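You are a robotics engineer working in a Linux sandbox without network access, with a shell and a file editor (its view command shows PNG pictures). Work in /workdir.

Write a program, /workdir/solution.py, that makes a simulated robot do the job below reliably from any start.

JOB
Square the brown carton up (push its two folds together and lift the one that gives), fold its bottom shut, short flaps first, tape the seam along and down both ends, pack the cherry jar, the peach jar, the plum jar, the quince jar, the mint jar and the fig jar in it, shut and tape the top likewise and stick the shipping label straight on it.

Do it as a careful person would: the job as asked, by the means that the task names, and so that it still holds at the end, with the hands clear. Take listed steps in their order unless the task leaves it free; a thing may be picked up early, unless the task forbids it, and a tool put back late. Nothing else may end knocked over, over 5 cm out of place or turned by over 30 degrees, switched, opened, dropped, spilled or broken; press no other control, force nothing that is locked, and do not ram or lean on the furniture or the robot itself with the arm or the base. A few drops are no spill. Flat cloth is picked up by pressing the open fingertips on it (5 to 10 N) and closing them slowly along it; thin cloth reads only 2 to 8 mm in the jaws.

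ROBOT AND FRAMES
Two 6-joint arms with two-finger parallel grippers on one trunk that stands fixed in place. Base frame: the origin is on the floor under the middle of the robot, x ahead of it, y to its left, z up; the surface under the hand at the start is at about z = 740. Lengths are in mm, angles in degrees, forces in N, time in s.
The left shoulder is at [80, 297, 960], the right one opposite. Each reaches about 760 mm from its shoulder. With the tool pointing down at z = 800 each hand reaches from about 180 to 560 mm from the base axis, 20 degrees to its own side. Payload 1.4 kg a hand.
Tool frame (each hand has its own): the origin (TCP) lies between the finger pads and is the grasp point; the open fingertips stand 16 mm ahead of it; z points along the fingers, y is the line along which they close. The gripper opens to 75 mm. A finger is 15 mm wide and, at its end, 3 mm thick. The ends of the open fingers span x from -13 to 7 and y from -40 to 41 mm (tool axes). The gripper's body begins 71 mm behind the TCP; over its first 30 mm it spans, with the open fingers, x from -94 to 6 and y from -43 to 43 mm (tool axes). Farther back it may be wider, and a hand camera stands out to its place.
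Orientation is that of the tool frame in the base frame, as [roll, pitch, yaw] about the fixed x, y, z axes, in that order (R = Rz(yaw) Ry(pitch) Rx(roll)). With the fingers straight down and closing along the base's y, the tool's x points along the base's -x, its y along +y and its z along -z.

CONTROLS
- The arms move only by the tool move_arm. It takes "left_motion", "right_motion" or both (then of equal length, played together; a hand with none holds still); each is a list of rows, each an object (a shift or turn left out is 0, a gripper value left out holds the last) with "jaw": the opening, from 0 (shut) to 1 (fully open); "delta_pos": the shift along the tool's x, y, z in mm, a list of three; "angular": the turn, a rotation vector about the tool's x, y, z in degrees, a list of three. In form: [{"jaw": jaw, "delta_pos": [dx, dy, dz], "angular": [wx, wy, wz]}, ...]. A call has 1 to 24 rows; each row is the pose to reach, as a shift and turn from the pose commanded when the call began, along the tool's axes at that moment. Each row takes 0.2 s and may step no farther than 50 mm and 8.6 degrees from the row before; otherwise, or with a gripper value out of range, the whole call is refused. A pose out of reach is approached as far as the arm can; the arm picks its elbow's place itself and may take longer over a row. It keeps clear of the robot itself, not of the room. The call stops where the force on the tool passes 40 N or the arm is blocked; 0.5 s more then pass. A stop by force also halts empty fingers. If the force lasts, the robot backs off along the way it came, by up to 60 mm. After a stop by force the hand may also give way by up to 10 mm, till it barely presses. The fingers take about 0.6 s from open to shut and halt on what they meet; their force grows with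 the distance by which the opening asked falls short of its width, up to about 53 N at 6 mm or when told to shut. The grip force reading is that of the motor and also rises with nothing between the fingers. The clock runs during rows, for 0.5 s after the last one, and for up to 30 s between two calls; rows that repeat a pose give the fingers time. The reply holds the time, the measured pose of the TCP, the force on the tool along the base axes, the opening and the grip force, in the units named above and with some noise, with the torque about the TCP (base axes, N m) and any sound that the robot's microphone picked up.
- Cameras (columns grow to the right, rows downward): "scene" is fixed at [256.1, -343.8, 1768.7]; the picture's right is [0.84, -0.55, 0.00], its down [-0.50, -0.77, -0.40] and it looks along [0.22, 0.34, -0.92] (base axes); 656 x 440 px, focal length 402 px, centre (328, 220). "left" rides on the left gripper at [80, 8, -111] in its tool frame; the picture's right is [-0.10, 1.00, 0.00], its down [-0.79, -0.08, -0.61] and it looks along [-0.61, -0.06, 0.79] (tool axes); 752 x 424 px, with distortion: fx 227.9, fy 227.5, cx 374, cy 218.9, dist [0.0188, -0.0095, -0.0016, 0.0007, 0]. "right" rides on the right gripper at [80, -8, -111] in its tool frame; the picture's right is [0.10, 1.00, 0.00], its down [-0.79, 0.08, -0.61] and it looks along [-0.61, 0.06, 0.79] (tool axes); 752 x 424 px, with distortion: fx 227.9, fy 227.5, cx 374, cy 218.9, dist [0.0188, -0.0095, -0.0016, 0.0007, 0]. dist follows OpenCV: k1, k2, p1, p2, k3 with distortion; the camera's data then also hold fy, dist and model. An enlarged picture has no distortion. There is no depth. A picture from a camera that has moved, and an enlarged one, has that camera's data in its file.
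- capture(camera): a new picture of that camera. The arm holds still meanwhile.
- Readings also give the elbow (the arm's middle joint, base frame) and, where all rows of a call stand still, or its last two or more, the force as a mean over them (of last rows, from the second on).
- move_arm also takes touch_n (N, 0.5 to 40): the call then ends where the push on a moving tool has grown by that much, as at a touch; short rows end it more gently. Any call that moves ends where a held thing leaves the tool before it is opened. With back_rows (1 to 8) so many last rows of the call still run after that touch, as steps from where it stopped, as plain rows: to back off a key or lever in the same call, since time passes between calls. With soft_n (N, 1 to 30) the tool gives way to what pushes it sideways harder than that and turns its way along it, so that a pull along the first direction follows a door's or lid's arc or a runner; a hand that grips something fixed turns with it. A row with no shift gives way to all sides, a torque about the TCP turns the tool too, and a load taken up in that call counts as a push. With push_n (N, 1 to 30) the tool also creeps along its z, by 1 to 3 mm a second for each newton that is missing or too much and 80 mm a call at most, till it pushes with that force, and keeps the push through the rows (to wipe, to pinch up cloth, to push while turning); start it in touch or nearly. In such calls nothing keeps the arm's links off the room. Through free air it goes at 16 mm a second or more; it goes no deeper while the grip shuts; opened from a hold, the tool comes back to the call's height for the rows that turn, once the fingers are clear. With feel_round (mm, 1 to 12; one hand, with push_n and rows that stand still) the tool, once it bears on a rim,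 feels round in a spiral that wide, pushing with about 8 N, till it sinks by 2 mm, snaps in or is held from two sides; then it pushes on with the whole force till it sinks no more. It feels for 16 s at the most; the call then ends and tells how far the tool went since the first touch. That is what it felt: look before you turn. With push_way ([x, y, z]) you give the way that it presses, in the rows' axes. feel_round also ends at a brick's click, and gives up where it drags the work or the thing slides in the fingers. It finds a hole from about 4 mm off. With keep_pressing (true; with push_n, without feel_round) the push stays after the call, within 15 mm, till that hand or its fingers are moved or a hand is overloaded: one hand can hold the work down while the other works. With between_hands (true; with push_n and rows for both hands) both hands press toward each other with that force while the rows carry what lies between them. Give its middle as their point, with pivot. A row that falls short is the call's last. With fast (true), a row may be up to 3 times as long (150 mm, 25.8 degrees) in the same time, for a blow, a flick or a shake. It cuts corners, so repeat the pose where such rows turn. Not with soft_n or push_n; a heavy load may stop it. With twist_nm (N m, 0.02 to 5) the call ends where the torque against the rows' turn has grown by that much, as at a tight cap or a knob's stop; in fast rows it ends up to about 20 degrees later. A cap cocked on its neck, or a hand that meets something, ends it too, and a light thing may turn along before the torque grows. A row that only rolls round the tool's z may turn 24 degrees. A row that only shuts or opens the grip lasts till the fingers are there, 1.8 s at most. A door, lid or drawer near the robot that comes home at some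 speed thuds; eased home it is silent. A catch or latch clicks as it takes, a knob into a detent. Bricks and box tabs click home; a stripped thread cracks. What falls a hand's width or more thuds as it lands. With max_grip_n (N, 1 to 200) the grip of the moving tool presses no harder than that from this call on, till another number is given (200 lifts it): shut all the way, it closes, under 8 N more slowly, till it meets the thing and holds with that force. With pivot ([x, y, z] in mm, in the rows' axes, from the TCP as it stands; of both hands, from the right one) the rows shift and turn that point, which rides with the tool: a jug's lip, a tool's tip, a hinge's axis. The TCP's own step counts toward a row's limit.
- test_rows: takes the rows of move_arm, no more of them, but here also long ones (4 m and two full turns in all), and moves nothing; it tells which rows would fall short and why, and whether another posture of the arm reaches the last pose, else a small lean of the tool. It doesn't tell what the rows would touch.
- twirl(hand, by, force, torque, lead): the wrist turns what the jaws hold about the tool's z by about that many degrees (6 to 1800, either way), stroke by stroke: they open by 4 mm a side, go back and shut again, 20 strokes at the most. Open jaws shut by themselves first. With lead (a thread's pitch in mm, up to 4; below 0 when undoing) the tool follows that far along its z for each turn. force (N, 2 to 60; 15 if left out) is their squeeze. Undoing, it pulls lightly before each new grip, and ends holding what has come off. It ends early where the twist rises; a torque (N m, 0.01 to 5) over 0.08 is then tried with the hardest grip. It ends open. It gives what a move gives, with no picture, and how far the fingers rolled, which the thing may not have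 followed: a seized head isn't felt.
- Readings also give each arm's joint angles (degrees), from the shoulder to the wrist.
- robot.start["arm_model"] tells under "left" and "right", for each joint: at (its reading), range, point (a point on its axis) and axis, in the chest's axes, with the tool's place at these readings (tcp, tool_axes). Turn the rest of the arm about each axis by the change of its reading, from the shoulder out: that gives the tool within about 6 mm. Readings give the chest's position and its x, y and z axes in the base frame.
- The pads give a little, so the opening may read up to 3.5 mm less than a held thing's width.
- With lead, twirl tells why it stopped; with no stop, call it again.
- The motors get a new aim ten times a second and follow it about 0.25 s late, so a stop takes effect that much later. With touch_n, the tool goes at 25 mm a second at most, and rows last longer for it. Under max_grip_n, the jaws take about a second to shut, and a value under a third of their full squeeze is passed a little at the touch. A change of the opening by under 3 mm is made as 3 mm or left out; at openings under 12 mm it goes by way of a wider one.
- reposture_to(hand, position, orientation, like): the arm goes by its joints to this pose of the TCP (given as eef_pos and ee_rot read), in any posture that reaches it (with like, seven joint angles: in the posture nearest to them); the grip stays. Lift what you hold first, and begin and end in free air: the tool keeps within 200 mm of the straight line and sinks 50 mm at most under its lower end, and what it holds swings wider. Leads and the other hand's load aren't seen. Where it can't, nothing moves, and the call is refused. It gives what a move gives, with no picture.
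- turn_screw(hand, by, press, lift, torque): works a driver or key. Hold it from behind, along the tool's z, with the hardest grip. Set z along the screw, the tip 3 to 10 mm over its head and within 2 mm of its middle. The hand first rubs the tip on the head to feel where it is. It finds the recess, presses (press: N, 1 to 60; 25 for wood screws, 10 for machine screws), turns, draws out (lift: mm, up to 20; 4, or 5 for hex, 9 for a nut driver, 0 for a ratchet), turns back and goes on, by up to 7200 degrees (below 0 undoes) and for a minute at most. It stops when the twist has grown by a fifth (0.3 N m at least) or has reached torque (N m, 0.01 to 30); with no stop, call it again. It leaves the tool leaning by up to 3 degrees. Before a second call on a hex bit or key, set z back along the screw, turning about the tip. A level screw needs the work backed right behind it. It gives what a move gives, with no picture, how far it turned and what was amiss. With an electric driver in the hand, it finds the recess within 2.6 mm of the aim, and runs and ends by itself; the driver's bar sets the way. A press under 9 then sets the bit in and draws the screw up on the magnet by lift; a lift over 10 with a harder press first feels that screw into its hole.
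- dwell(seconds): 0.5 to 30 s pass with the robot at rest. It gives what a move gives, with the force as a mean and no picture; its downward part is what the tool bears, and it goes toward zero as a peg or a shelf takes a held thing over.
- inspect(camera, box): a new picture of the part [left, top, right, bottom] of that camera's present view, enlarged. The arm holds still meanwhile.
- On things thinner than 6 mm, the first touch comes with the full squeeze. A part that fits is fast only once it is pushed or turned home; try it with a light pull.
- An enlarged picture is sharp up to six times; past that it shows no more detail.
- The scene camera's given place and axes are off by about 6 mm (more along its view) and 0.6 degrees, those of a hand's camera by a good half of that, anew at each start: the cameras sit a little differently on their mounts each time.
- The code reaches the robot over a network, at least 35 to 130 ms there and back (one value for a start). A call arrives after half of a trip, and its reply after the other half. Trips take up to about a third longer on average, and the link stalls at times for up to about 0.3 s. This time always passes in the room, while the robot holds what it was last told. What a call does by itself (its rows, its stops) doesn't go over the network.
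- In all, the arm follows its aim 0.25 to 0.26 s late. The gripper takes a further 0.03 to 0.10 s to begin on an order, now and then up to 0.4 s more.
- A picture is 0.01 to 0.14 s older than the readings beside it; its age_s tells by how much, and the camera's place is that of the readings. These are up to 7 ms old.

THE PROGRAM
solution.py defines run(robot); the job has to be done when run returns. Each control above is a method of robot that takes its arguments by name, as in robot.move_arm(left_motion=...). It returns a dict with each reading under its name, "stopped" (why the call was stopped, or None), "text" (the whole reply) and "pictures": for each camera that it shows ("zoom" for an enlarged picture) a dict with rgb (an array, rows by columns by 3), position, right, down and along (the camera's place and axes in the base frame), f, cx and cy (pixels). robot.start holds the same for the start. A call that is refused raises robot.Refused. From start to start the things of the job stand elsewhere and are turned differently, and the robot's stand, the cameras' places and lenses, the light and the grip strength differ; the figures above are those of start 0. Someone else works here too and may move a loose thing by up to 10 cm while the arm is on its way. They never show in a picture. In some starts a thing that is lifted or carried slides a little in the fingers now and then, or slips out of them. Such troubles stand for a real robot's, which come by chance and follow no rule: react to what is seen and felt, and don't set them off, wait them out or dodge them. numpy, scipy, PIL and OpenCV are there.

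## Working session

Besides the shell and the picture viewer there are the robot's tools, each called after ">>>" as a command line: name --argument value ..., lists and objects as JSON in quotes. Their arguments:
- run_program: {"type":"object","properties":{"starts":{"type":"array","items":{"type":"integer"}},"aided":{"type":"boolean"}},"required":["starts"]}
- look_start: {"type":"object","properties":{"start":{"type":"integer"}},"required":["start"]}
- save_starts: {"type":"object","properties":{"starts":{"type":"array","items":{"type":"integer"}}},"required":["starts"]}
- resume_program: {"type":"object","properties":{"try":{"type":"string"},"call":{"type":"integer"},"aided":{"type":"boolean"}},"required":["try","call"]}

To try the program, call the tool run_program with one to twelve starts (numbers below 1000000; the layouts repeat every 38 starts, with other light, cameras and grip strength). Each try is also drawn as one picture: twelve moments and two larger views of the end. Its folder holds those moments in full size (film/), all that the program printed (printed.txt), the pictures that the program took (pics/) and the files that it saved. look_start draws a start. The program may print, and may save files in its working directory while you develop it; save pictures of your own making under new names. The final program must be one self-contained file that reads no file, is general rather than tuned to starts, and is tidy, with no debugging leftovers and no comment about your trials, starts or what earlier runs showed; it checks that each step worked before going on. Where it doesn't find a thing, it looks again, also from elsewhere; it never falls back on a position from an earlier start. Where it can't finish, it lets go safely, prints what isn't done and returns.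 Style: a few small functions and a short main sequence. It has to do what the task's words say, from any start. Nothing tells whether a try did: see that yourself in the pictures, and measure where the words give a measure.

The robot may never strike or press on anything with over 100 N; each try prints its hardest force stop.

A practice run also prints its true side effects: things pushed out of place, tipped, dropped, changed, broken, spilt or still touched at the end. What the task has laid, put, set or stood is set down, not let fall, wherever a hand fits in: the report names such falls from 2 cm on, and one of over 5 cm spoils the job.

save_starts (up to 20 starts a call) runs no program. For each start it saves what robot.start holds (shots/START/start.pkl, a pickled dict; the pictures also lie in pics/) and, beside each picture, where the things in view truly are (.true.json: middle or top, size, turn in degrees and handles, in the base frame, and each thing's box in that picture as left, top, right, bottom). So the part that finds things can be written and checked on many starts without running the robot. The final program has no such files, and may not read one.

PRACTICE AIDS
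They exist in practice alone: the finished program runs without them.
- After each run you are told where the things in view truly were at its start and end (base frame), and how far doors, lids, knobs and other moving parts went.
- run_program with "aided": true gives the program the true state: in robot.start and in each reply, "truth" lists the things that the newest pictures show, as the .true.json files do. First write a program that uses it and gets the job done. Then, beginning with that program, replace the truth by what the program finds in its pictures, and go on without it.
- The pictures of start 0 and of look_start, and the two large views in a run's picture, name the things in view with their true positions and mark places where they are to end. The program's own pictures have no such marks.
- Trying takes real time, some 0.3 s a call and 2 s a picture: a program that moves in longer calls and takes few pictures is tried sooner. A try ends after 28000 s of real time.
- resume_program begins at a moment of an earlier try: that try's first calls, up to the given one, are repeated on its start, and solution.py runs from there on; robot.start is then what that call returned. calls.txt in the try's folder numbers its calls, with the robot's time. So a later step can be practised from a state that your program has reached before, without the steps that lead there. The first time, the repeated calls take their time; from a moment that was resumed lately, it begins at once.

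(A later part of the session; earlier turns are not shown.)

```bash
cd /workdir; ls; ls src dev; wc -l src/*.py dev/*.py
```

```text
dev
pics
runs
shots
solution.py
src
start0
dev:
b.py
base.py
cal1.py
cal2.py
cal29.pkl
cal3.py
cal37.pkl
cal4.py
cal5.py
calv.py
dbg.py
e1.py
e10.py
e11.py
e12.py
e13.py
e14.py
e15.py
e16.py
e17.py
e18.py
e19.py
e2.py
e20.py
e3.py
e4.py
e5.py
e6.py
e7.py
e7b.py
e8.py
e9.py
fast.py
kin.py
l.sh
lay.py
m.py
ortho.py
rig.py
rig0.py
s1.py
s2.py
s3.py
s3x.py
s4.py
s5.py
s6.py
s7.py
s8.py
t1.py
t10.py
t11.py
t2.py
t3.py
t4.py
t5.py
t6.py
t7.py
t8.py
t9.py

src:
arms.py
geo.py
off.py
sight.py
t1.py
t10.py
t2.py
t3.py
t4.py
t5.py
t6.py
t7.py
t8.py
t9.py
things.py
x1.py
   144 src/arms.py
   176 src/geo.py
    34 src/off.py
   194 src/sight.py
    34 src/t1.py
    20 src/t10.py
     4 src/t2.py
     6 src/t3.py
    26 src/t4.py
    20 src/t5.py
    11 src/t6.py
    28 src/t7.py
    55 src/t8.py
    20 src/t9.py
    72 src/things.py
    22 src/x1.py
    15 dev/b.py
   107 dev/base.py
    93 dev/cal1.py
    34 dev/cal2.py
    23 dev/cal3.py
    36 dev/cal4.py
    16 dev/cal5.py
     1 dev/calv.py
    78 dev/dbg.py
    21 dev/e1.py
     7 dev/e10.py
    17 dev/e11.py
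     8 dev/e12.py
    19 dev/e13.py
     9 dev/e14.py
    11 dev/e15.py
    14 dev/e16.py
    16 dev/e17.py
    22 dev/e18.py
    19 dev/e19.py
    19 dev/e2.py
    16 dev/e20.py
     5 dev/e3.py
    27 dev/e4.py
     6 dev/e5.py
    12 dev/e6.py
    19 dev/e7.py
    18 dev/e7b.py
    10 dev/e8.py
    23 dev/e9.py
    18 dev/fast.py
    21 dev/kin.py
    23 dev/lay.py
    15 dev/m.py
    14 dev/ortho.py
   180 dev/rig.py
    76 dev/rig0.py
    44 dev/s1.py
    46 dev/s2.py
    25 dev/s3.py
    28 dev/s3x.py
    54 dev/s4.py
    34 dev/s5.py
    21 dev/s6.py
    81 dev/s7.py
    26 dev/s8.py
    14 dev/t1.py
    14 dev/t10.py
    15 dev/t11.py
    19 dev/t2.py
     8 dev/t3.py
    21 dev/t4.py
     6 dev/t5.py
    35 dev/t6.py
    14 dev/t7.py
    22 dev/t8.py
    25 dev/t9.py
  2486 total
```

```bash
cd /workdir/src; cat geo.py arms.py
```

```text
"""Erects, packs, tapes and labels a carton. Millimetres, degrees and newtons; poses are 4 x 4 matrices in the base frame."""
import cv2
import numpy as np
from numpy.linalg import inv, norm
from scipy.linalg import block_diag
from scipy.ndimage import gaussian_filter1d
from scipy.optimize import linear_sum_assignment
from scipy.spatial.transform import Rotation

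TABLE = 740.0
LEFT, RIGHT = SIDES = ('left', 'right')
SIGN = {LEFT: 1, RIGHT: -1}
X, Y, Z = np.eye(3)
DOWN = np.diag([-1.0, 1.0, -1.0])


class Trouble(Exception):
    """A step did not go as meant."""


# ---------------------------------------------------------------- geometry

def vec(*v):
    return np.array(v, float)


def unit(v):
    return np.asarray(v, float) / norm(v, axis=-1, keepdims=True)


def sincos(deg):
    return np.sin(np.radians(deg)), np.cos(np.radians(deg))


def bearing(v):
    return np.degrees(np.arctan2(v[1], v[0]))


def wrapped(deg, period=360):
    return (deg + period / 2) % period - period / 2


def turn(w):
    return cv2.Rodrigues(np.radians(np.asarray(w, float)))[0]


def rot(axis, deg):
    return turn(unit(axis) * deg)


def rotvec(R):
    return np.degrees(Rotation.from_matrix(R).as_rotvec())


def frame(z, x):
    """Axes with the third along z and the first as near to x as can be."""
    z = unit(z)
    x = unit(x - np.dot(x, z) * z)
    return np.column_stack([x, np.cross(z, x), z])


def pose(p, R=np.eye(3)):
    T = np.eye(4)
    T[:3, :3], T[:3, 3] = R, p
    return T


def placed(x, y, yaw, z=TABLE):
    return pose((x, y, z), rot(Z, yaw))


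def held(p, R, spot=(0, 0, 16)):
    """The pose with axes R that brings this spot of the tool (by default its tip) to p."""
    return pose(p - R @ vec(*spot), R)


def at(T, p):
    return np.asarray(p, float) @ np.swapaxes(T[..., :3, :3], -1, -2) + (T[:3, 3] if T.ndim == 2 else T[..., None, :3, 3])


def raised(T, height):
    return pose(T[:3, 3] + height * Z, T[:3, :3])


def nudged(T, twist):
    return pose(T[:3, 3] + twist[:3], turn(twist[3:]) @ T[:3, :3])


def gap(A, B):
    """The shift and turn that take pose A to pose B."""
    return np.r_[B[:3, 3] - A[:3, 3], rotvec(B[:3, :3] @ A[:3, :3].T)]


def between(A, B, share):
    return nudged(A, share * gap(A, B))


def grid(*axes):
    return np.stack(np.meshgrid(*axes, indexing='ij'), -1).reshape(-1, len(axes)).astype(float)


# ---------------------------------------------------------------- the arms' build

LIMITS = np.array([[-148, 148], [-88, 118], [2, 175], [-88, 88], [2, 178], [-118, 118]], float)
WRIST, LENS = vec(-44, 0, -166.3), vec(80, 0, -111)
STIFFNESS = vec(5.3, 4.6, 4.6, 0.29, 0.27, 0.18)
FRICTION = vec(0.06, 0.25, 0.15, 0.9, 0.85, 1.0)
BACKLASH = vec(0.16, 0.08, 0.05, 0.45, 0.43, 0.53)
# An arm's hidden faults: joint zeros, sag under gravity, mounting, link lengths, camera mount.
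FAULT_MEAN = vec(0, 0, 0, 0, 0, 0, .03, .1, .5, .2, *[0] * 14)
FAULT_SPREAD = vec(1, 1, 1.2, 1.8, 1.5, 2.2, .1, .15, .6, .5, 6, 4, 3, .3, .3, 2, 2, 2, 2.5, 2.5, 2.5, .35, .35, .35)


def chain(side, q):
    """Joint places, joint axes and the tool's pose at the six joint angles q."""
    s = SIGN[side]
    places = [vec(x, 300 * s, z) for x, z in ((60, 919), (80, 960), (80, 1224), (325, 1284), (325, 1210), (325, 1175))]
    T, P, A = np.eye(4), [], []
    for p, a, deg in zip(places, (-s * Z, Y, Y, Y, s * X, s * Z), q - vec(0, 0, 90, 90, 90, 0)):
        P.append(at(T, p))
        A.append(T[:3, :3] @ a)
        T = T @ held(p, turn(a * deg), p)
    return np.array(P), np.array(A), T @ pose((281, 300 * s, 1043.7), DOWN)


def joints(side, T):
    """The joint angles that put the tool at T (one pose or many); the elbow's passes its end where T is too far."""
    s, R, upper, fore = SIGN[side], T[..., :3, :3], 264, np.hypot(245, 60)
    w = T[..., :3, 3] + R @ WRIST - (60, 300 * s, 960)
    swing = np.arctan2(w[..., 1], w[..., 0])
    c, n = np.cos(swing), np.sin(swing)
    z, x, w = [(c * v[..., 0] + n * v[..., 1], c * v[..., 1] - n * v[..., 0], v[..., 2]) for v in (R[..., 2], R[..., 0], w)]
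    pitch, lean = np.arctan2(-z[0], -z[2]), np.arcsin(np.clip(z[1], -1, 1))
    c, n = np.cos(pitch), np.sin(pitch)
    out, up = w[0] + 74 * n - 20, w[2] + 74 * c
    stretch = (out ** 2 + up ** 2 - upper ** 2 - fore ** 2) / (2 * upper * fore)
    bend = np.arccos(np.clip(stretch, -1, 1)) - np.maximum(stretch - 1, 0)
    shoulder = np.arctan2(out, up) - np.arctan2(fore * np.sin(bend), upper + fore * np.cos(bend))
    elbow = bend + np.arctan2(60, 245)
    roll = np.arctan2(-np.sin(lean) * (n * x[0] + c * x[2]) - np.cos(lean) * x[1], n * x[2] - c * x[0])
    wrist = wrapped(pitch - shoulder - elbow + np.pi, 2 * np.pi)
    return np.degrees(np.stack([-s * swing, shoulder, elbow, wrist, np.pi / 2 + s * lean, s * roll], -1))


def margin(side, T):
    """About how many degrees the arm has to spare at T, before a joint's end, full stretch or the trunk."""
    q = joints(side, T)
    ends = np.minimum(q - LIMITS[:, 0], LIMITS[:, 1] - q).min(-1)
    parts = at(T, [WRIST, LENS + (25, 0, 0)])
    trunk = np.maximum(parts[..., 0] - (185, 150), parts[..., 2] - (975, 945)).min(-1)
    return np.minimum(np.minimum(ends, (q[..., 2] - 28) / 1.5), trunk / 3)


def faults(side, q):
    """How each fault shifts and turns the tool (6 x 24); the first six are the joints' own turns."""
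    P, A, T = chain(side, q)

    def spin(axis, centre):
        return np.r_[np.radians(np.cross(axis, T[:3, 3] - centre)), axis]

    def slide(axis):
        return np.r_[axis, 0, 0, 0]

    masses = [(1.45, (P[1] + P[2]) / 2), (1.0, (P[2] + P[3]) / 2), (0.45, 0.3 * P[3] + 0.7 * P[4]), (0.4, P[5]), (0.7, at(T, (-35, 0, -90)))]
    turns = [spin(a, c) for a, c in zip(A, P)]
    sags = [turns[j] * sum(A[j] @ np.cross(c - P[j], -0.00981 * m * Z) for m, c in masses[j - 1:]) for j in (1, 2, 3, 4)]
    mounting = [slide(a) for a in (X, Y, Z)] + [spin(a, P[0]) for a in (X, Y)]
    lengths = [slide(unit(P[j + 1] - P[j])) for j in (1, 2, 3)]
    camera = [slide(a) for a in T[:3, :3].T] + [spin(a, at(T, LENS)) for a in T[:3, :3].T]
    return np.array(turns + sags + mounting + lengths + camera).T


def gaze(target, azimuth, dip, spin=0, distance=380):
    """The tool's pose from which its camera sees the target clear of the fingers, looking along azimuth and down by dip."""
    R = rot(Z, azimuth) @ rot(Y, dip - 90) @ DOWN @ rot(Z, spin)
    return held(target - distance * R[:, 2], R @ rot(Y, 15), LENS)


# ---------------------------------------------------------------- moving the arms

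class Arm:
    """One arm: what it was last told, what it bears, and how its true pose differs from its readings."""

    def __init__(self, side, reply):
        self.side, self.fault, self.jaw = side, FAULT_MEAN, 75.0
        self.unload()
        self.read(reply)
        self.rebase()

    def unload(self):
        self.spot, self.weight, self.centre = vec(0, 0, 12), 0.0, np.zeros(3)

    def read(self, reply):
        s = self.side
        self.reading = pose(reply[s + '_eef_pos'], Rotation.from_euler('xyz', reply[s + '_ee_rot'], degrees=True).as_matrix())
        self.angles, self.width = np.delete(reply[s + '_joint angles'], 2), reply[s + '_grip_width']

    def rebase(self):
        self.told, self.q, self.drift, self.push = self.reading, self.angles, np.zeros(6), np.zeros(3)
        self.goal = self.true()

    def learn(self, fault):
        self.goal = nudged(self.goal, faults(self.side, self.angles)[:, :18] @ (fault - self.fault)[:18])
        self.fault = fault

    def lag(self):
        return joints(self.side, self.told) - self.angles

    def slack(self):
        return -BACKLASH * np.clip(self.lag() / FRICTION, -1, 1)

    def true(self):
        F = faults(self.side, self.angles)
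        return nudged(self.reading, F[:, :18] @ self.fault[:18] + F[:, :6] @ self.slack())

    def behind(self):
        """How far the working spot of the tool falls short of its goal."""
        return at(self.goal, self.spot) - at(self.true(), self.spot)

    def give(self, q, spot):
        """Degrees that each joint gives way for a newton at this spot of the tool."""
        P, A, T = chain(self.side, q)
        return np.cross(A, at(T, spot) - P) / 1000 / STIFFNESS[:, None]

    def sag(self, q):
        return self.weight * self.give(q, self.centre)[:, 2]

    def force(self):
        """The force with which the working spot pushes, from how far the joints give way."""
        doubt = FRICTION + 0.25
        return np.linalg.lstsq(self.give(self.angles, self.spot) / doubt[:, None], (self.lag() - self.sag(self.angles)) / doubt, rcond=None)[0]

    def order(self, T, push):
        """The pose to command so that the tool, coming along its path and pushing, truly gets to T."""
        q = self.q
        for _ in range(2):
            q = joints(self.side, nudged(T, -faults(self.side, q)[:, :18] @ self.fault[:18]))
        self.drift, self.q = np.clip(self.drift + (q - self.q) / 0.3, -1, 1), q
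        q = q + 0.9 * self.drift * (FRICTION + BACKLASH) + self.give(q, self.spot) @ push + self.sag(q)
        return chain(self.side, np.clip(q, np.maximum(LIMITS[:, 0] + 0.5, (-180, -180, 17, -180, 0, -180)), LIMITS[:, 1] - 0.5))[2]


class Rig:
    """Both arms, driven by true poses."""

    def __init__(self, robot):
        self.robot = robot
        self.arm = {s: Arm(s, robot.start) for s in SIDES}

    def call(self, name, **args):
        reply = getattr(self.robot, name)(**args)
        if 'left_eef_pos' in reply:
            for arm in self.arm.values():
                arm.read(reply)
        return reply

    def goal(self, side):
        return self.arm[side].goal

    def settle(self, side):
        """Makes the commanded pose known again after a stop."""
        T = self.arm[side].reading
        self.arm[side].rebase()
        try:
            self.call('reposture_to', hand=side, position=T[:3, 3].tolist(), orientation=Rotation.from_matrix(T[:3, :3]).as_euler('xyz', degrees=True).tolist())
        except self.robot.Refused:
            pass

    def rows(self, paths, pushes, step):
        """Cuts the hands' paths into rows; each holds the hands' goals and the poses to command for them."""
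        legs = max(map(len, paths.values()))
        paths = {s: [self.goal(s)] + path + path[-1:] * (legs - len(path)) for s, path in paths.items()}

        def pieces(starts, ends, shift, swing):
            gaps = np.array([gap(starts[s], ends[s]) for s in paths])
            count = int(max(norm(gaps[:, :3], axis=1).max() / shift, norm(gaps[:, 3:], axis=1).max() / swing) - 1e-6) + 1
            return [(k / count, {s: between(starts[s], ends[s], k / count) for s in paths}) for k in range(1, count + 1)]

        last, rows = {s: self.arm[s].told for s in paths}, []
        for leg in range(legs):
            for share, goals in pieces({s: p[leg] for s, p in paths.items()}, {s: p[leg + 1] for s, p in paths.items()}, step, np.clip(step / 5, 4, 7.5)):
                share = (leg + share) / legs
                orders = {s: self.arm[s].order(goals[s], (1 - share) * self.arm[s].push + share * pushes[s]) for s in paths}
                rows += [(goals, part) for _, part in pieces(last, orders, 49, 8.4)]
                last = orders
        return rows

    def move(self, paths, step=30.0, jaw=None, push=None, hold=0, **options):
        """Plays the hands' paths together, step mm a row, ending with these jaw openings and pushes."""
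        paths = {s: [path] if isinstance(path, np.ndarray) else list(path) for s, path in paths.items()}
        pushes = {s: np.asarray((push or {}).get(s, self.arm[s].push), float) for s in paths}
        for s, width in (jaw or {}).items():
            self.arm[s].jaw = float(np.clip(width, 0, 75))
        rows = self.rows(paths, pushes, step)
        rows += rows[-1:] * hold
        for first in range(0, len(rows), 24):
            part = rows[first:first + 24]
            motion = {s + '_motion': [{'jaw': self.arm[s].jaw / 75, 'delta_pos': D[:3, 3].tolist(), 'angular': rotvec(D[:3, :3]).tolist()}
                                      for D in (inv(self.arm[s].told) @ orders[s] for _, orders in part)] for s in paths}
            reply = self.call('move_arm', **motion, **options)
            if reply['stopped'] or 'out of reach' in reply['text']:
                for s in paths:
                    self.settle(s)
                raise Trouble(reply['stopped'] or 'a pose was out of reach')
            for s in paths:
                self.arm[s].goal, self.arm[s].told, self.arm[s].push = part[-1][0][s], part[-1][1][s], pushes[s]

    def go(self, side, *path, jaw=None, push=None, **options):
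        self.move({side: path or [self.goal(side)]}, jaw=None if jaw is None else {side: jaw}, push=None if push is None else {side: push}, **options)

    def grip(self, side, width, **options):
        self.go(side, jaw=width, hold=3, **options)
        return self.arm[side].width


def sweep(side, A, B):
    """A way from A to B on which the joints turn evenly."""
    a, b = joints(side, A), joints(side, B)
    count = int(max(np.abs(b - a).max() / 6, norm(gap(A, B)[:3]) / 35, norm(gap(A, B)[3:]) / 6.5)) + 1
    return [chain(side, a + (b - a) * k / count)[2] for k in range(1, count)] + [B]
```

```bash
cd /workdir/src; cat sight.py things.py
```

```text
# ---------------------------------------------------------------- seeing

JITTER = vec(1, 1, 1, 0.25, 0.25, 0.25)
# Finger and body of a hand as corners in tool axes; a finger's y counts from its pad.
FINGER = np.array([(x, y, z) for x, t, z in ((7, 3, 16), (-11, 3, 16), (9, 9, -12), (-45, 9, -20), (9, 24, -55), (-90, 24, -55)) for y in (0, t)], float)
PALM = np.vstack([grid((-94, 7), (-44, 44), (-62, -90)), grid((-75, -13), (-32, 32), (-190,))])
CAMERA = grid((62, 108), (-24, 24), (-105, -150))


def hand_parts(width):
    return [(FINGER + (0, width / 2, 0)) * (1, k, 1) for k in (1, -1)] + [PALM, CAMERA]


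class View:
    """A hand camera's picture, undistorted and evenly bright, and where it was taken from."""

    def __init__(self, arm, other, picture):
        self.arm, self.faults, self.shake = arm, faults(arm.side, arm.angles), np.zeros(6)
        self.tool = nudged(arm.reading, self.faults[:, :6] @ arm.slack())
        axes = frame(picture['along'], picture['right'])
        self.mount = inv(arm.reading) @ pose(picture['position'], axes)
        self.lens = np.array([[picture['f'], 0, picture['cx']], [0, picture.get('fy', picture['f']), picture['cy']], [0, 0, 1]])
        maps = cv2.initUndistortRectifyMap(self.lens, picture.get('dist'), None, self.lens, picture['rgb'].shape[1::-1], cv2.CV_32F)
        rgb = cv2.GaussianBlur(cv2.remap(picture['rgb'].astype('f4'), *maps, cv2.INTER_CUBIC, borderMode=cv2.BORDER_REPLICATE), (0, 0), 0.6)
        self.clear = self.unhidden(rgb.shape[:2], other)
        self.rgb = rgb * np.float32(105 / rgb.mean())
        self.tints = tints(*self.rgb.transpose(2, 0, 1))

    def unhidden(self, shape, other):
        """Which pixels neither the hand's own parts nor the other hand cover."""
        own = [at(self.camera() @ inv(self.mount), part) for part in hand_parts(self.arm.width)[:3]]
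        hidden = np.zeros(shape, np.uint8)
        for part in own + [at(other.true(), part) for part in hand_parts(other.width)]:
            pixels, depth = self.project(part)
            if (depth > 20).sum() > 2:
                cv2.fillConvexPoly(hidden, cv2.convexHull(pixels[depth > 20].astype(np.int32)), 1)
        hidden[[0, -1]] = hidden[:, [0, -1]] = 1
        return cv2.dilate(hidden, np.ones((9, 9))) == 0

    def camera(self, twist=0):
        return nudged(self.tool, self.faults @ self.arm.fault + self.shake + twist) @ self.mount

    def project(self, points, twist=0):
        local = at(inv(self.camera(twist)), points) @ self.lens.T
        return local[..., :2] / np.maximum(local[..., 2:], 1), local[..., 2]

    def sample(self, image, points):
        """The image's values at these points of the room, and whether each is in view."""
        pixels, depth = self.project(points)
        u, v = np.moveaxis(np.clip(pixels + 0.5, 0, np.array(self.clear.shape[::-1]) - 1).astype(int), -1, 0)
        return image[v, u], self.clear[v, u] & (depth > 20)


def tints(r, g, b):
    """For each colour a map from -1 (surely not) to 1 (surely so)."""
    total = r + g + b + 20
    warm, red = (r - b) / total, (r - g) / total
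    scores = {'card': np.minimum((warm - 0.03) / 0.04, (0.2 - red) / 0.04), 'red': (red - 0.2) / 0.08,
              'white': (np.minimum(np.minimum(r, g), b) - 125) / 45, 'teal': np.minimum((-warm - 0.04) / 0.03, (-red - 0.045) / 0.025)}
    return {name: np.clip(score, -1, 1) for name, score in scores.items()}


def normals(faces):
    return unit(np.cross(faces[:, 1] - faces[:, 0], faces[:, 2] - faces[:, 1]))


def covering(faces, eye, points):
    """Where on the sight line from the eye (0) to each point (1) the nearest face lies; inf if there is none."""
    rays, corners, n = (points - eye).T, faces - eye, normals(faces)
    sides = np.cross(corners, np.roll(corners, -1, 1)) @ rays
    share = (n * corners[:, 0]).sum(1)[:, None] / np.minimum(n @ rays, -1e-9)
    return np.where((sides <= 0).all(1), share, np.inf).min(0)


class Outline:
    """Points on the edges of a thing that a view should show, each with the direction across its edge."""

    def __init__(self, view, thing, state, spacing):
        faces, self.thing, self.eye = thing.faces(state), thing, view.camera()[:3, 3]
        n, ends = normals(faces), np.roll(faces, -1, 1)
        lengths = norm(ends - faces, axis=2)
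        lit = ((self.eye - faces[:, 0]) * n).sum(1) > 0
        lit &= (lengths.min(1) > 4) | (n[:, 2] > 0.5)
        counts = (np.round(lengths / spacing + 0.2) * lit[:, None]).astype(int).ravel()
        self.face, self.corner = np.divmod(np.repeat(np.arange(len(counts)), counts), faces.shape[1])
        self.share = np.concatenate([(np.arange(c) + 0.5) / max(c, 1) for c in counts])[:, None]
        self.faces, self.points = faces[lit], self.at(faces)
        self.across = unit(np.cross((ends - faces)[self.face, self.corner], self.eye - self.points))
        self.shown = self.cover(-0.2) > 0.985
        self.rim = np.isinf(self.cover(0.5))

    def at(self, faces):
        return (1 - self.share) * faces[self.face, self.corner] + self.share * np.roll(faces, -1, 1)[self.face, self.corner]

    def cover(self, offset):
        return covering(self.faces, self.eye, self.points + offset * self.across) if len(self.points) else np.zeros(0)

    def probes(self, offset):
        """Pairs of points just inside and just outside the thing's rim."""
        good = self.rim & np.isfinite(self.cover(-offset)) & np.isinf(self.cover(offset))
        return (self.points + np.multiply.outer((-offset, offset), self.across))[:, good]


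def contrast(views, thing, moves, offsets):
    """For each of these moves of the thing: how many probes of its rim the views bear out, and how many they show."""
    borne = shown = np.zeros(len(moves))
    for view in views:
        outline = Outline(view, thing, thing.state, max(10, 2.5 * offsets[0]))
        probes = np.hstack([outline.probes(offset) for offset in offsets])
        (inner, seen), (outer, also) = [view.sample(view.tints[thing.colour], at(moves, p)) for p in probes]
        borne, shown = borne + (seen * also * (inner - outer) / 2).sum(1), shown + (seen * also).sum(1)
    return borne, shown


def moves_about(centre, shifts, turns):
    moves = np.tile(np.eye(4), (len(turns), 1, 1))
    moves[:, :3, :3] = Rotation.from_rotvec(turns, degrees=True).as_matrix()
    moves[:, :3, 3] = centre - moves[:, :3, :3] @ centre + shifts
    return moves


def spread(bounds, steps):
    return grid(*[step * np.arange(-(bound // step), bound // step + 1) for bound, step in zip(bounds, steps)])


def search(views, thing, radius, swing, step):
    """The shift (x, y, yaw) within these bounds that lays the thing's rim best on the views."""
    size = np.ptp(thing.faces(thing.state).reshape(-1, 3), axis=0).max()
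    steps = vec(step, step, np.degrees(2 * step / size))
    shifts = spread((radius, radius, swing), steps)
    borne, shown = contrast(views, thing, moves_about(vec(*thing.state[:2], 0), shifts * (1, 1, 0), shifts * Z), (step, 2.5 * step))
    return shifts[(borne - 0.15 * shown - 0.05 * norm(shifts / steps, axis=1)).argmax()]


def aim_error(view, thing):
    """The twist of the hand, about its camera, that lays the thing's rim best on the view."""
    camera = view.camera()
    turns = spread((11, 11, 8), (1.2, 1.2, 2)) @ camera[:3, :3].T
    moves = moves_about(camera[:3, 3], 0, turns)
    borne, shown = contrast([view], thing, moves, (10, 25))
    return gap(view.tool, inv(moves[(borne - 0.15 * shown - 0.1 * norm(turns, axis=1)).argmax()]) @ view.tool)


def edges(view, outline, reach):
    """Finds the picture's edge within reach pixels of each point: which are in view, which were found, where, and their normals."""
    start, depth = view.project(outline.points)
    normal = unit(view.project(outline.points + 0.1 * outline.across)[0] - start + 1e-9)
    steps = np.arange(-reach - 3, reach + 3.01, 0.25)
    u, v = np.moveaxis(start[:, None] + steps[:, None] * normal[:, None], -1, 0).astype('f4')
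    profile, tint, clear = [cv2.remap(image, u, v, cv2.INTER_LINEAR) for image in (view.rgb, view.tints[outline.thing.colour], view.clear.astype('f4'))]
    if reach > 4:
        slope = -60 * gaussian_filter1d(tint, reach, axis=1, order=1) * reach * outline.rim[:, None]
    else:
        slope = 4 * norm(gaussian_filter1d(profile, 2, axis=1, order=1), axis=2) * (np.roll(tint, 10, 1) > -0.5)
    peaks = (slope >= np.roll(slope, 1, 1)) & (slope > np.roll(slope, -1, 1)) & (np.abs(steps) <= reach)
    best = (slope * peaks * np.exp(-(steps / reach) ** 2)).argmax(1)
    seen = outline.shown & (depth > 30) & (clear[:, len(steps) // 2] > 0.9)
    return seen, seen & ((slope * peaks * clear)[np.arange(len(best)), best] > 9), start + steps[best, None] * normal, normal


def refine(view, thing, doubt, shake=0, reaches=(6, 4, 3, 2, 2)):
    """Fits the thing's state, and the arms' faults as far as doubt (the covariance of both) allows, to the view's edges.

    Returns the change of state and faults, its covariance, and the share of the rim that lies on an edge.
    """
    n, first = len(thing.state), 24 * SIDES.index(view.arm.side)
    prior, twisting = block_diag(doubt, np.diag(JITTER ** 2)), np.zeros((6, n + 54))
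    twisting[:, n + first:n + first + 24], twisting[:, -6:] = view.faults, np.eye(6)
    x, after, support = np.r_[np.zeros(n + 48), shake + np.zeros(6)], prior, 0.0
    for reach in reaches:
        view.shake, state = twisting @ x, thing.state + x[:n]
        outline = Outline(view, thing, state, 7)
        if not outline.shown.any():
            break
        seen, found, target, normal = edges(view, outline, reach)

        def miss(points, twist=0):
            return ((target - view.project(points, twist)[0]) * normal).sum(1)[found]

        error = miss(outline.points)
        J = np.array([error - miss(outline.points, d) for d in 0.01 * np.eye(6)]).T @ twisting / 0.01
        for k in np.flatnonzero(doubt.diagonal()[:n]):
            J[:, k] = (error - miss(outline.at(thing.faces(state + 0.01 * np.eye(n)[k])))) / 0.01
        dx = np.zeros_like(x)
        for scale in (reach, reach / 2, reach / 4):
            weight = np.where(outline.rim[found], 1.0, 0.3) / (1 + ((error - J @ dx) / scale) ** 2) / max(1, scale)
            after = np.linalg.solve(np.eye(len(x)) + prior @ (J.T * weight) @ J, prior)
            dx = after @ (J.T * weight) @ (error + J @ x) - x
        x = x + dx
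        support = (outline.rim[found] & (np.abs(error - J @ dx) < 1.2)).sum() / max((seen & outline.rim).sum(), thing.fewest)
    view.shake = np.zeros(6)
    return x[:-6], after[:-6, :-6], support


# ---------------------------------------------------------------- the things

CARD, FLAP, LID = 3.5, 75.3, 61.0
BOX_SIDES = np.array([(0, 1, 3, 2), (4, 6, 7, 5), (0, 4, 5, 1), (2, 3, 7, 6), (0, 2, 6, 4), (1, 5, 7, 3)])
UNIT_BOX = grid((0, 1), (0, 1), (0, 1))


def disc(x, y, z, radius):
    s, c = sincos(np.arange(0, 360, 30))
    return np.column_stack([x + 1.035 * radius * c, y + 1.035 * radius * s, z + 0 * s])


def panel(a, b, c):
    """The parallelogram with the corners a, b, c, counter-clockwise, as a ring of twelve points like a disc's."""
    corners = np.array([a, b, c, vec(*a) + c - b], float)
    return np.concatenate([p + np.outer((0, 1 / 3, 2 / 3), q - p) for p, q in zip(corners, np.roll(corners, -1, 0))])[np.r_[2:12, 0, 1]]


class Thing:
    """Something rigid on the table, known by faces of one colour. Its state is x, y and yaw."""

    def __init__(self, colour, shape, state=(0, 0, 0), fewest=12):
        self.colour, self.shape, self.state, self.fewest = colour, np.array(shape, float), vec(*state), fewest

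    def faces(self, state):
        return at(placed(*state[:3]), self.shape)

    def pose(self):
        return placed(*self.state[:3])


class Carton:
    """The carton. Its own axes: x along the seam, z along the tube. Walls and flaps count -y, +x, +y, -x.

    Its state is x, y, yaw, the walls' corner angle, and how far the four flaps at +z and the four at -z are bent in.
    """
    colour, fewest = 'card', 40
    LYING = np.column_stack([Y, Z, X])

    def __init__(self, state=(0, 0, 0, 178, *[0] * 8), lying=True):
        self.state, self.lying = vec(*state), lying

    def slabs(self, state):
        """The corners of the twelve panels in the carton's own axes."""
        s, c = sincos(state[3])
        slant, slabs = 75 * vec(c, s, 0), []
        corners = [-110 * X - slant, 110 * X - slant, 110 * X + slant, -110 * X + slant]
        for k, (a, b) in enumerate(zip(corners, corners[1:] + corners[:1])):
            along, hinge = unit(b - a), 42 if k % 2 else 46
            out = np.cross(along, Z)
            slabs.append((a + WALL_IN * along - hinge * Z, b - a - 2 * WALL_IN * along, 2 * hinge * Z, CARD * out))
            for end, bend in ((1, state[4 + k]), (-1, state[8 + k])):
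                s, c = sincos(bend)
                start, span = (a + FLAP_IN[k % 2] * along, b - a - 2 * FLAP_IN[k % 2] * along) if end > 0 else (b - FLAP_IN[k % 2] * along, a - b + 2 * FLAP_IN[k % 2] * along)
                slabs.append((start + end * hinge * Z, span, FLAP * (end * c * Z - s * out), CARD * (c * out + end * s * Z)))
        slabs = np.array(slabs)
        return slabs[:, :1] + UNIT_BOX @ slabs[:, 1:]

    def pose(self, state=None):
        """Where the carton's own axes lie as it rests on the table."""
        state = self.state if state is None else state
        R = rot(Z, state[2]) @ (self.LYING if self.lying else np.eye(3))
        height = CARD + 75 * sincos(state[3])[0] if self.lying else 46 + (FLAP if state[8] < 45 else 1.2)
        return pose((state[0], state[1], TABLE + height), R)

    def faces(self, state):
        slabs = self.slabs(state)[3 if self.state[3] > 172 else 0:9 if self.state[3] > 172 else 12]
        return at(self.pose(state), slabs[:, BOX_SIDES].reshape(-1, 4, 3))

WALL_IN = 0.0; FLAP_IN = [2.0, 2.8]
```

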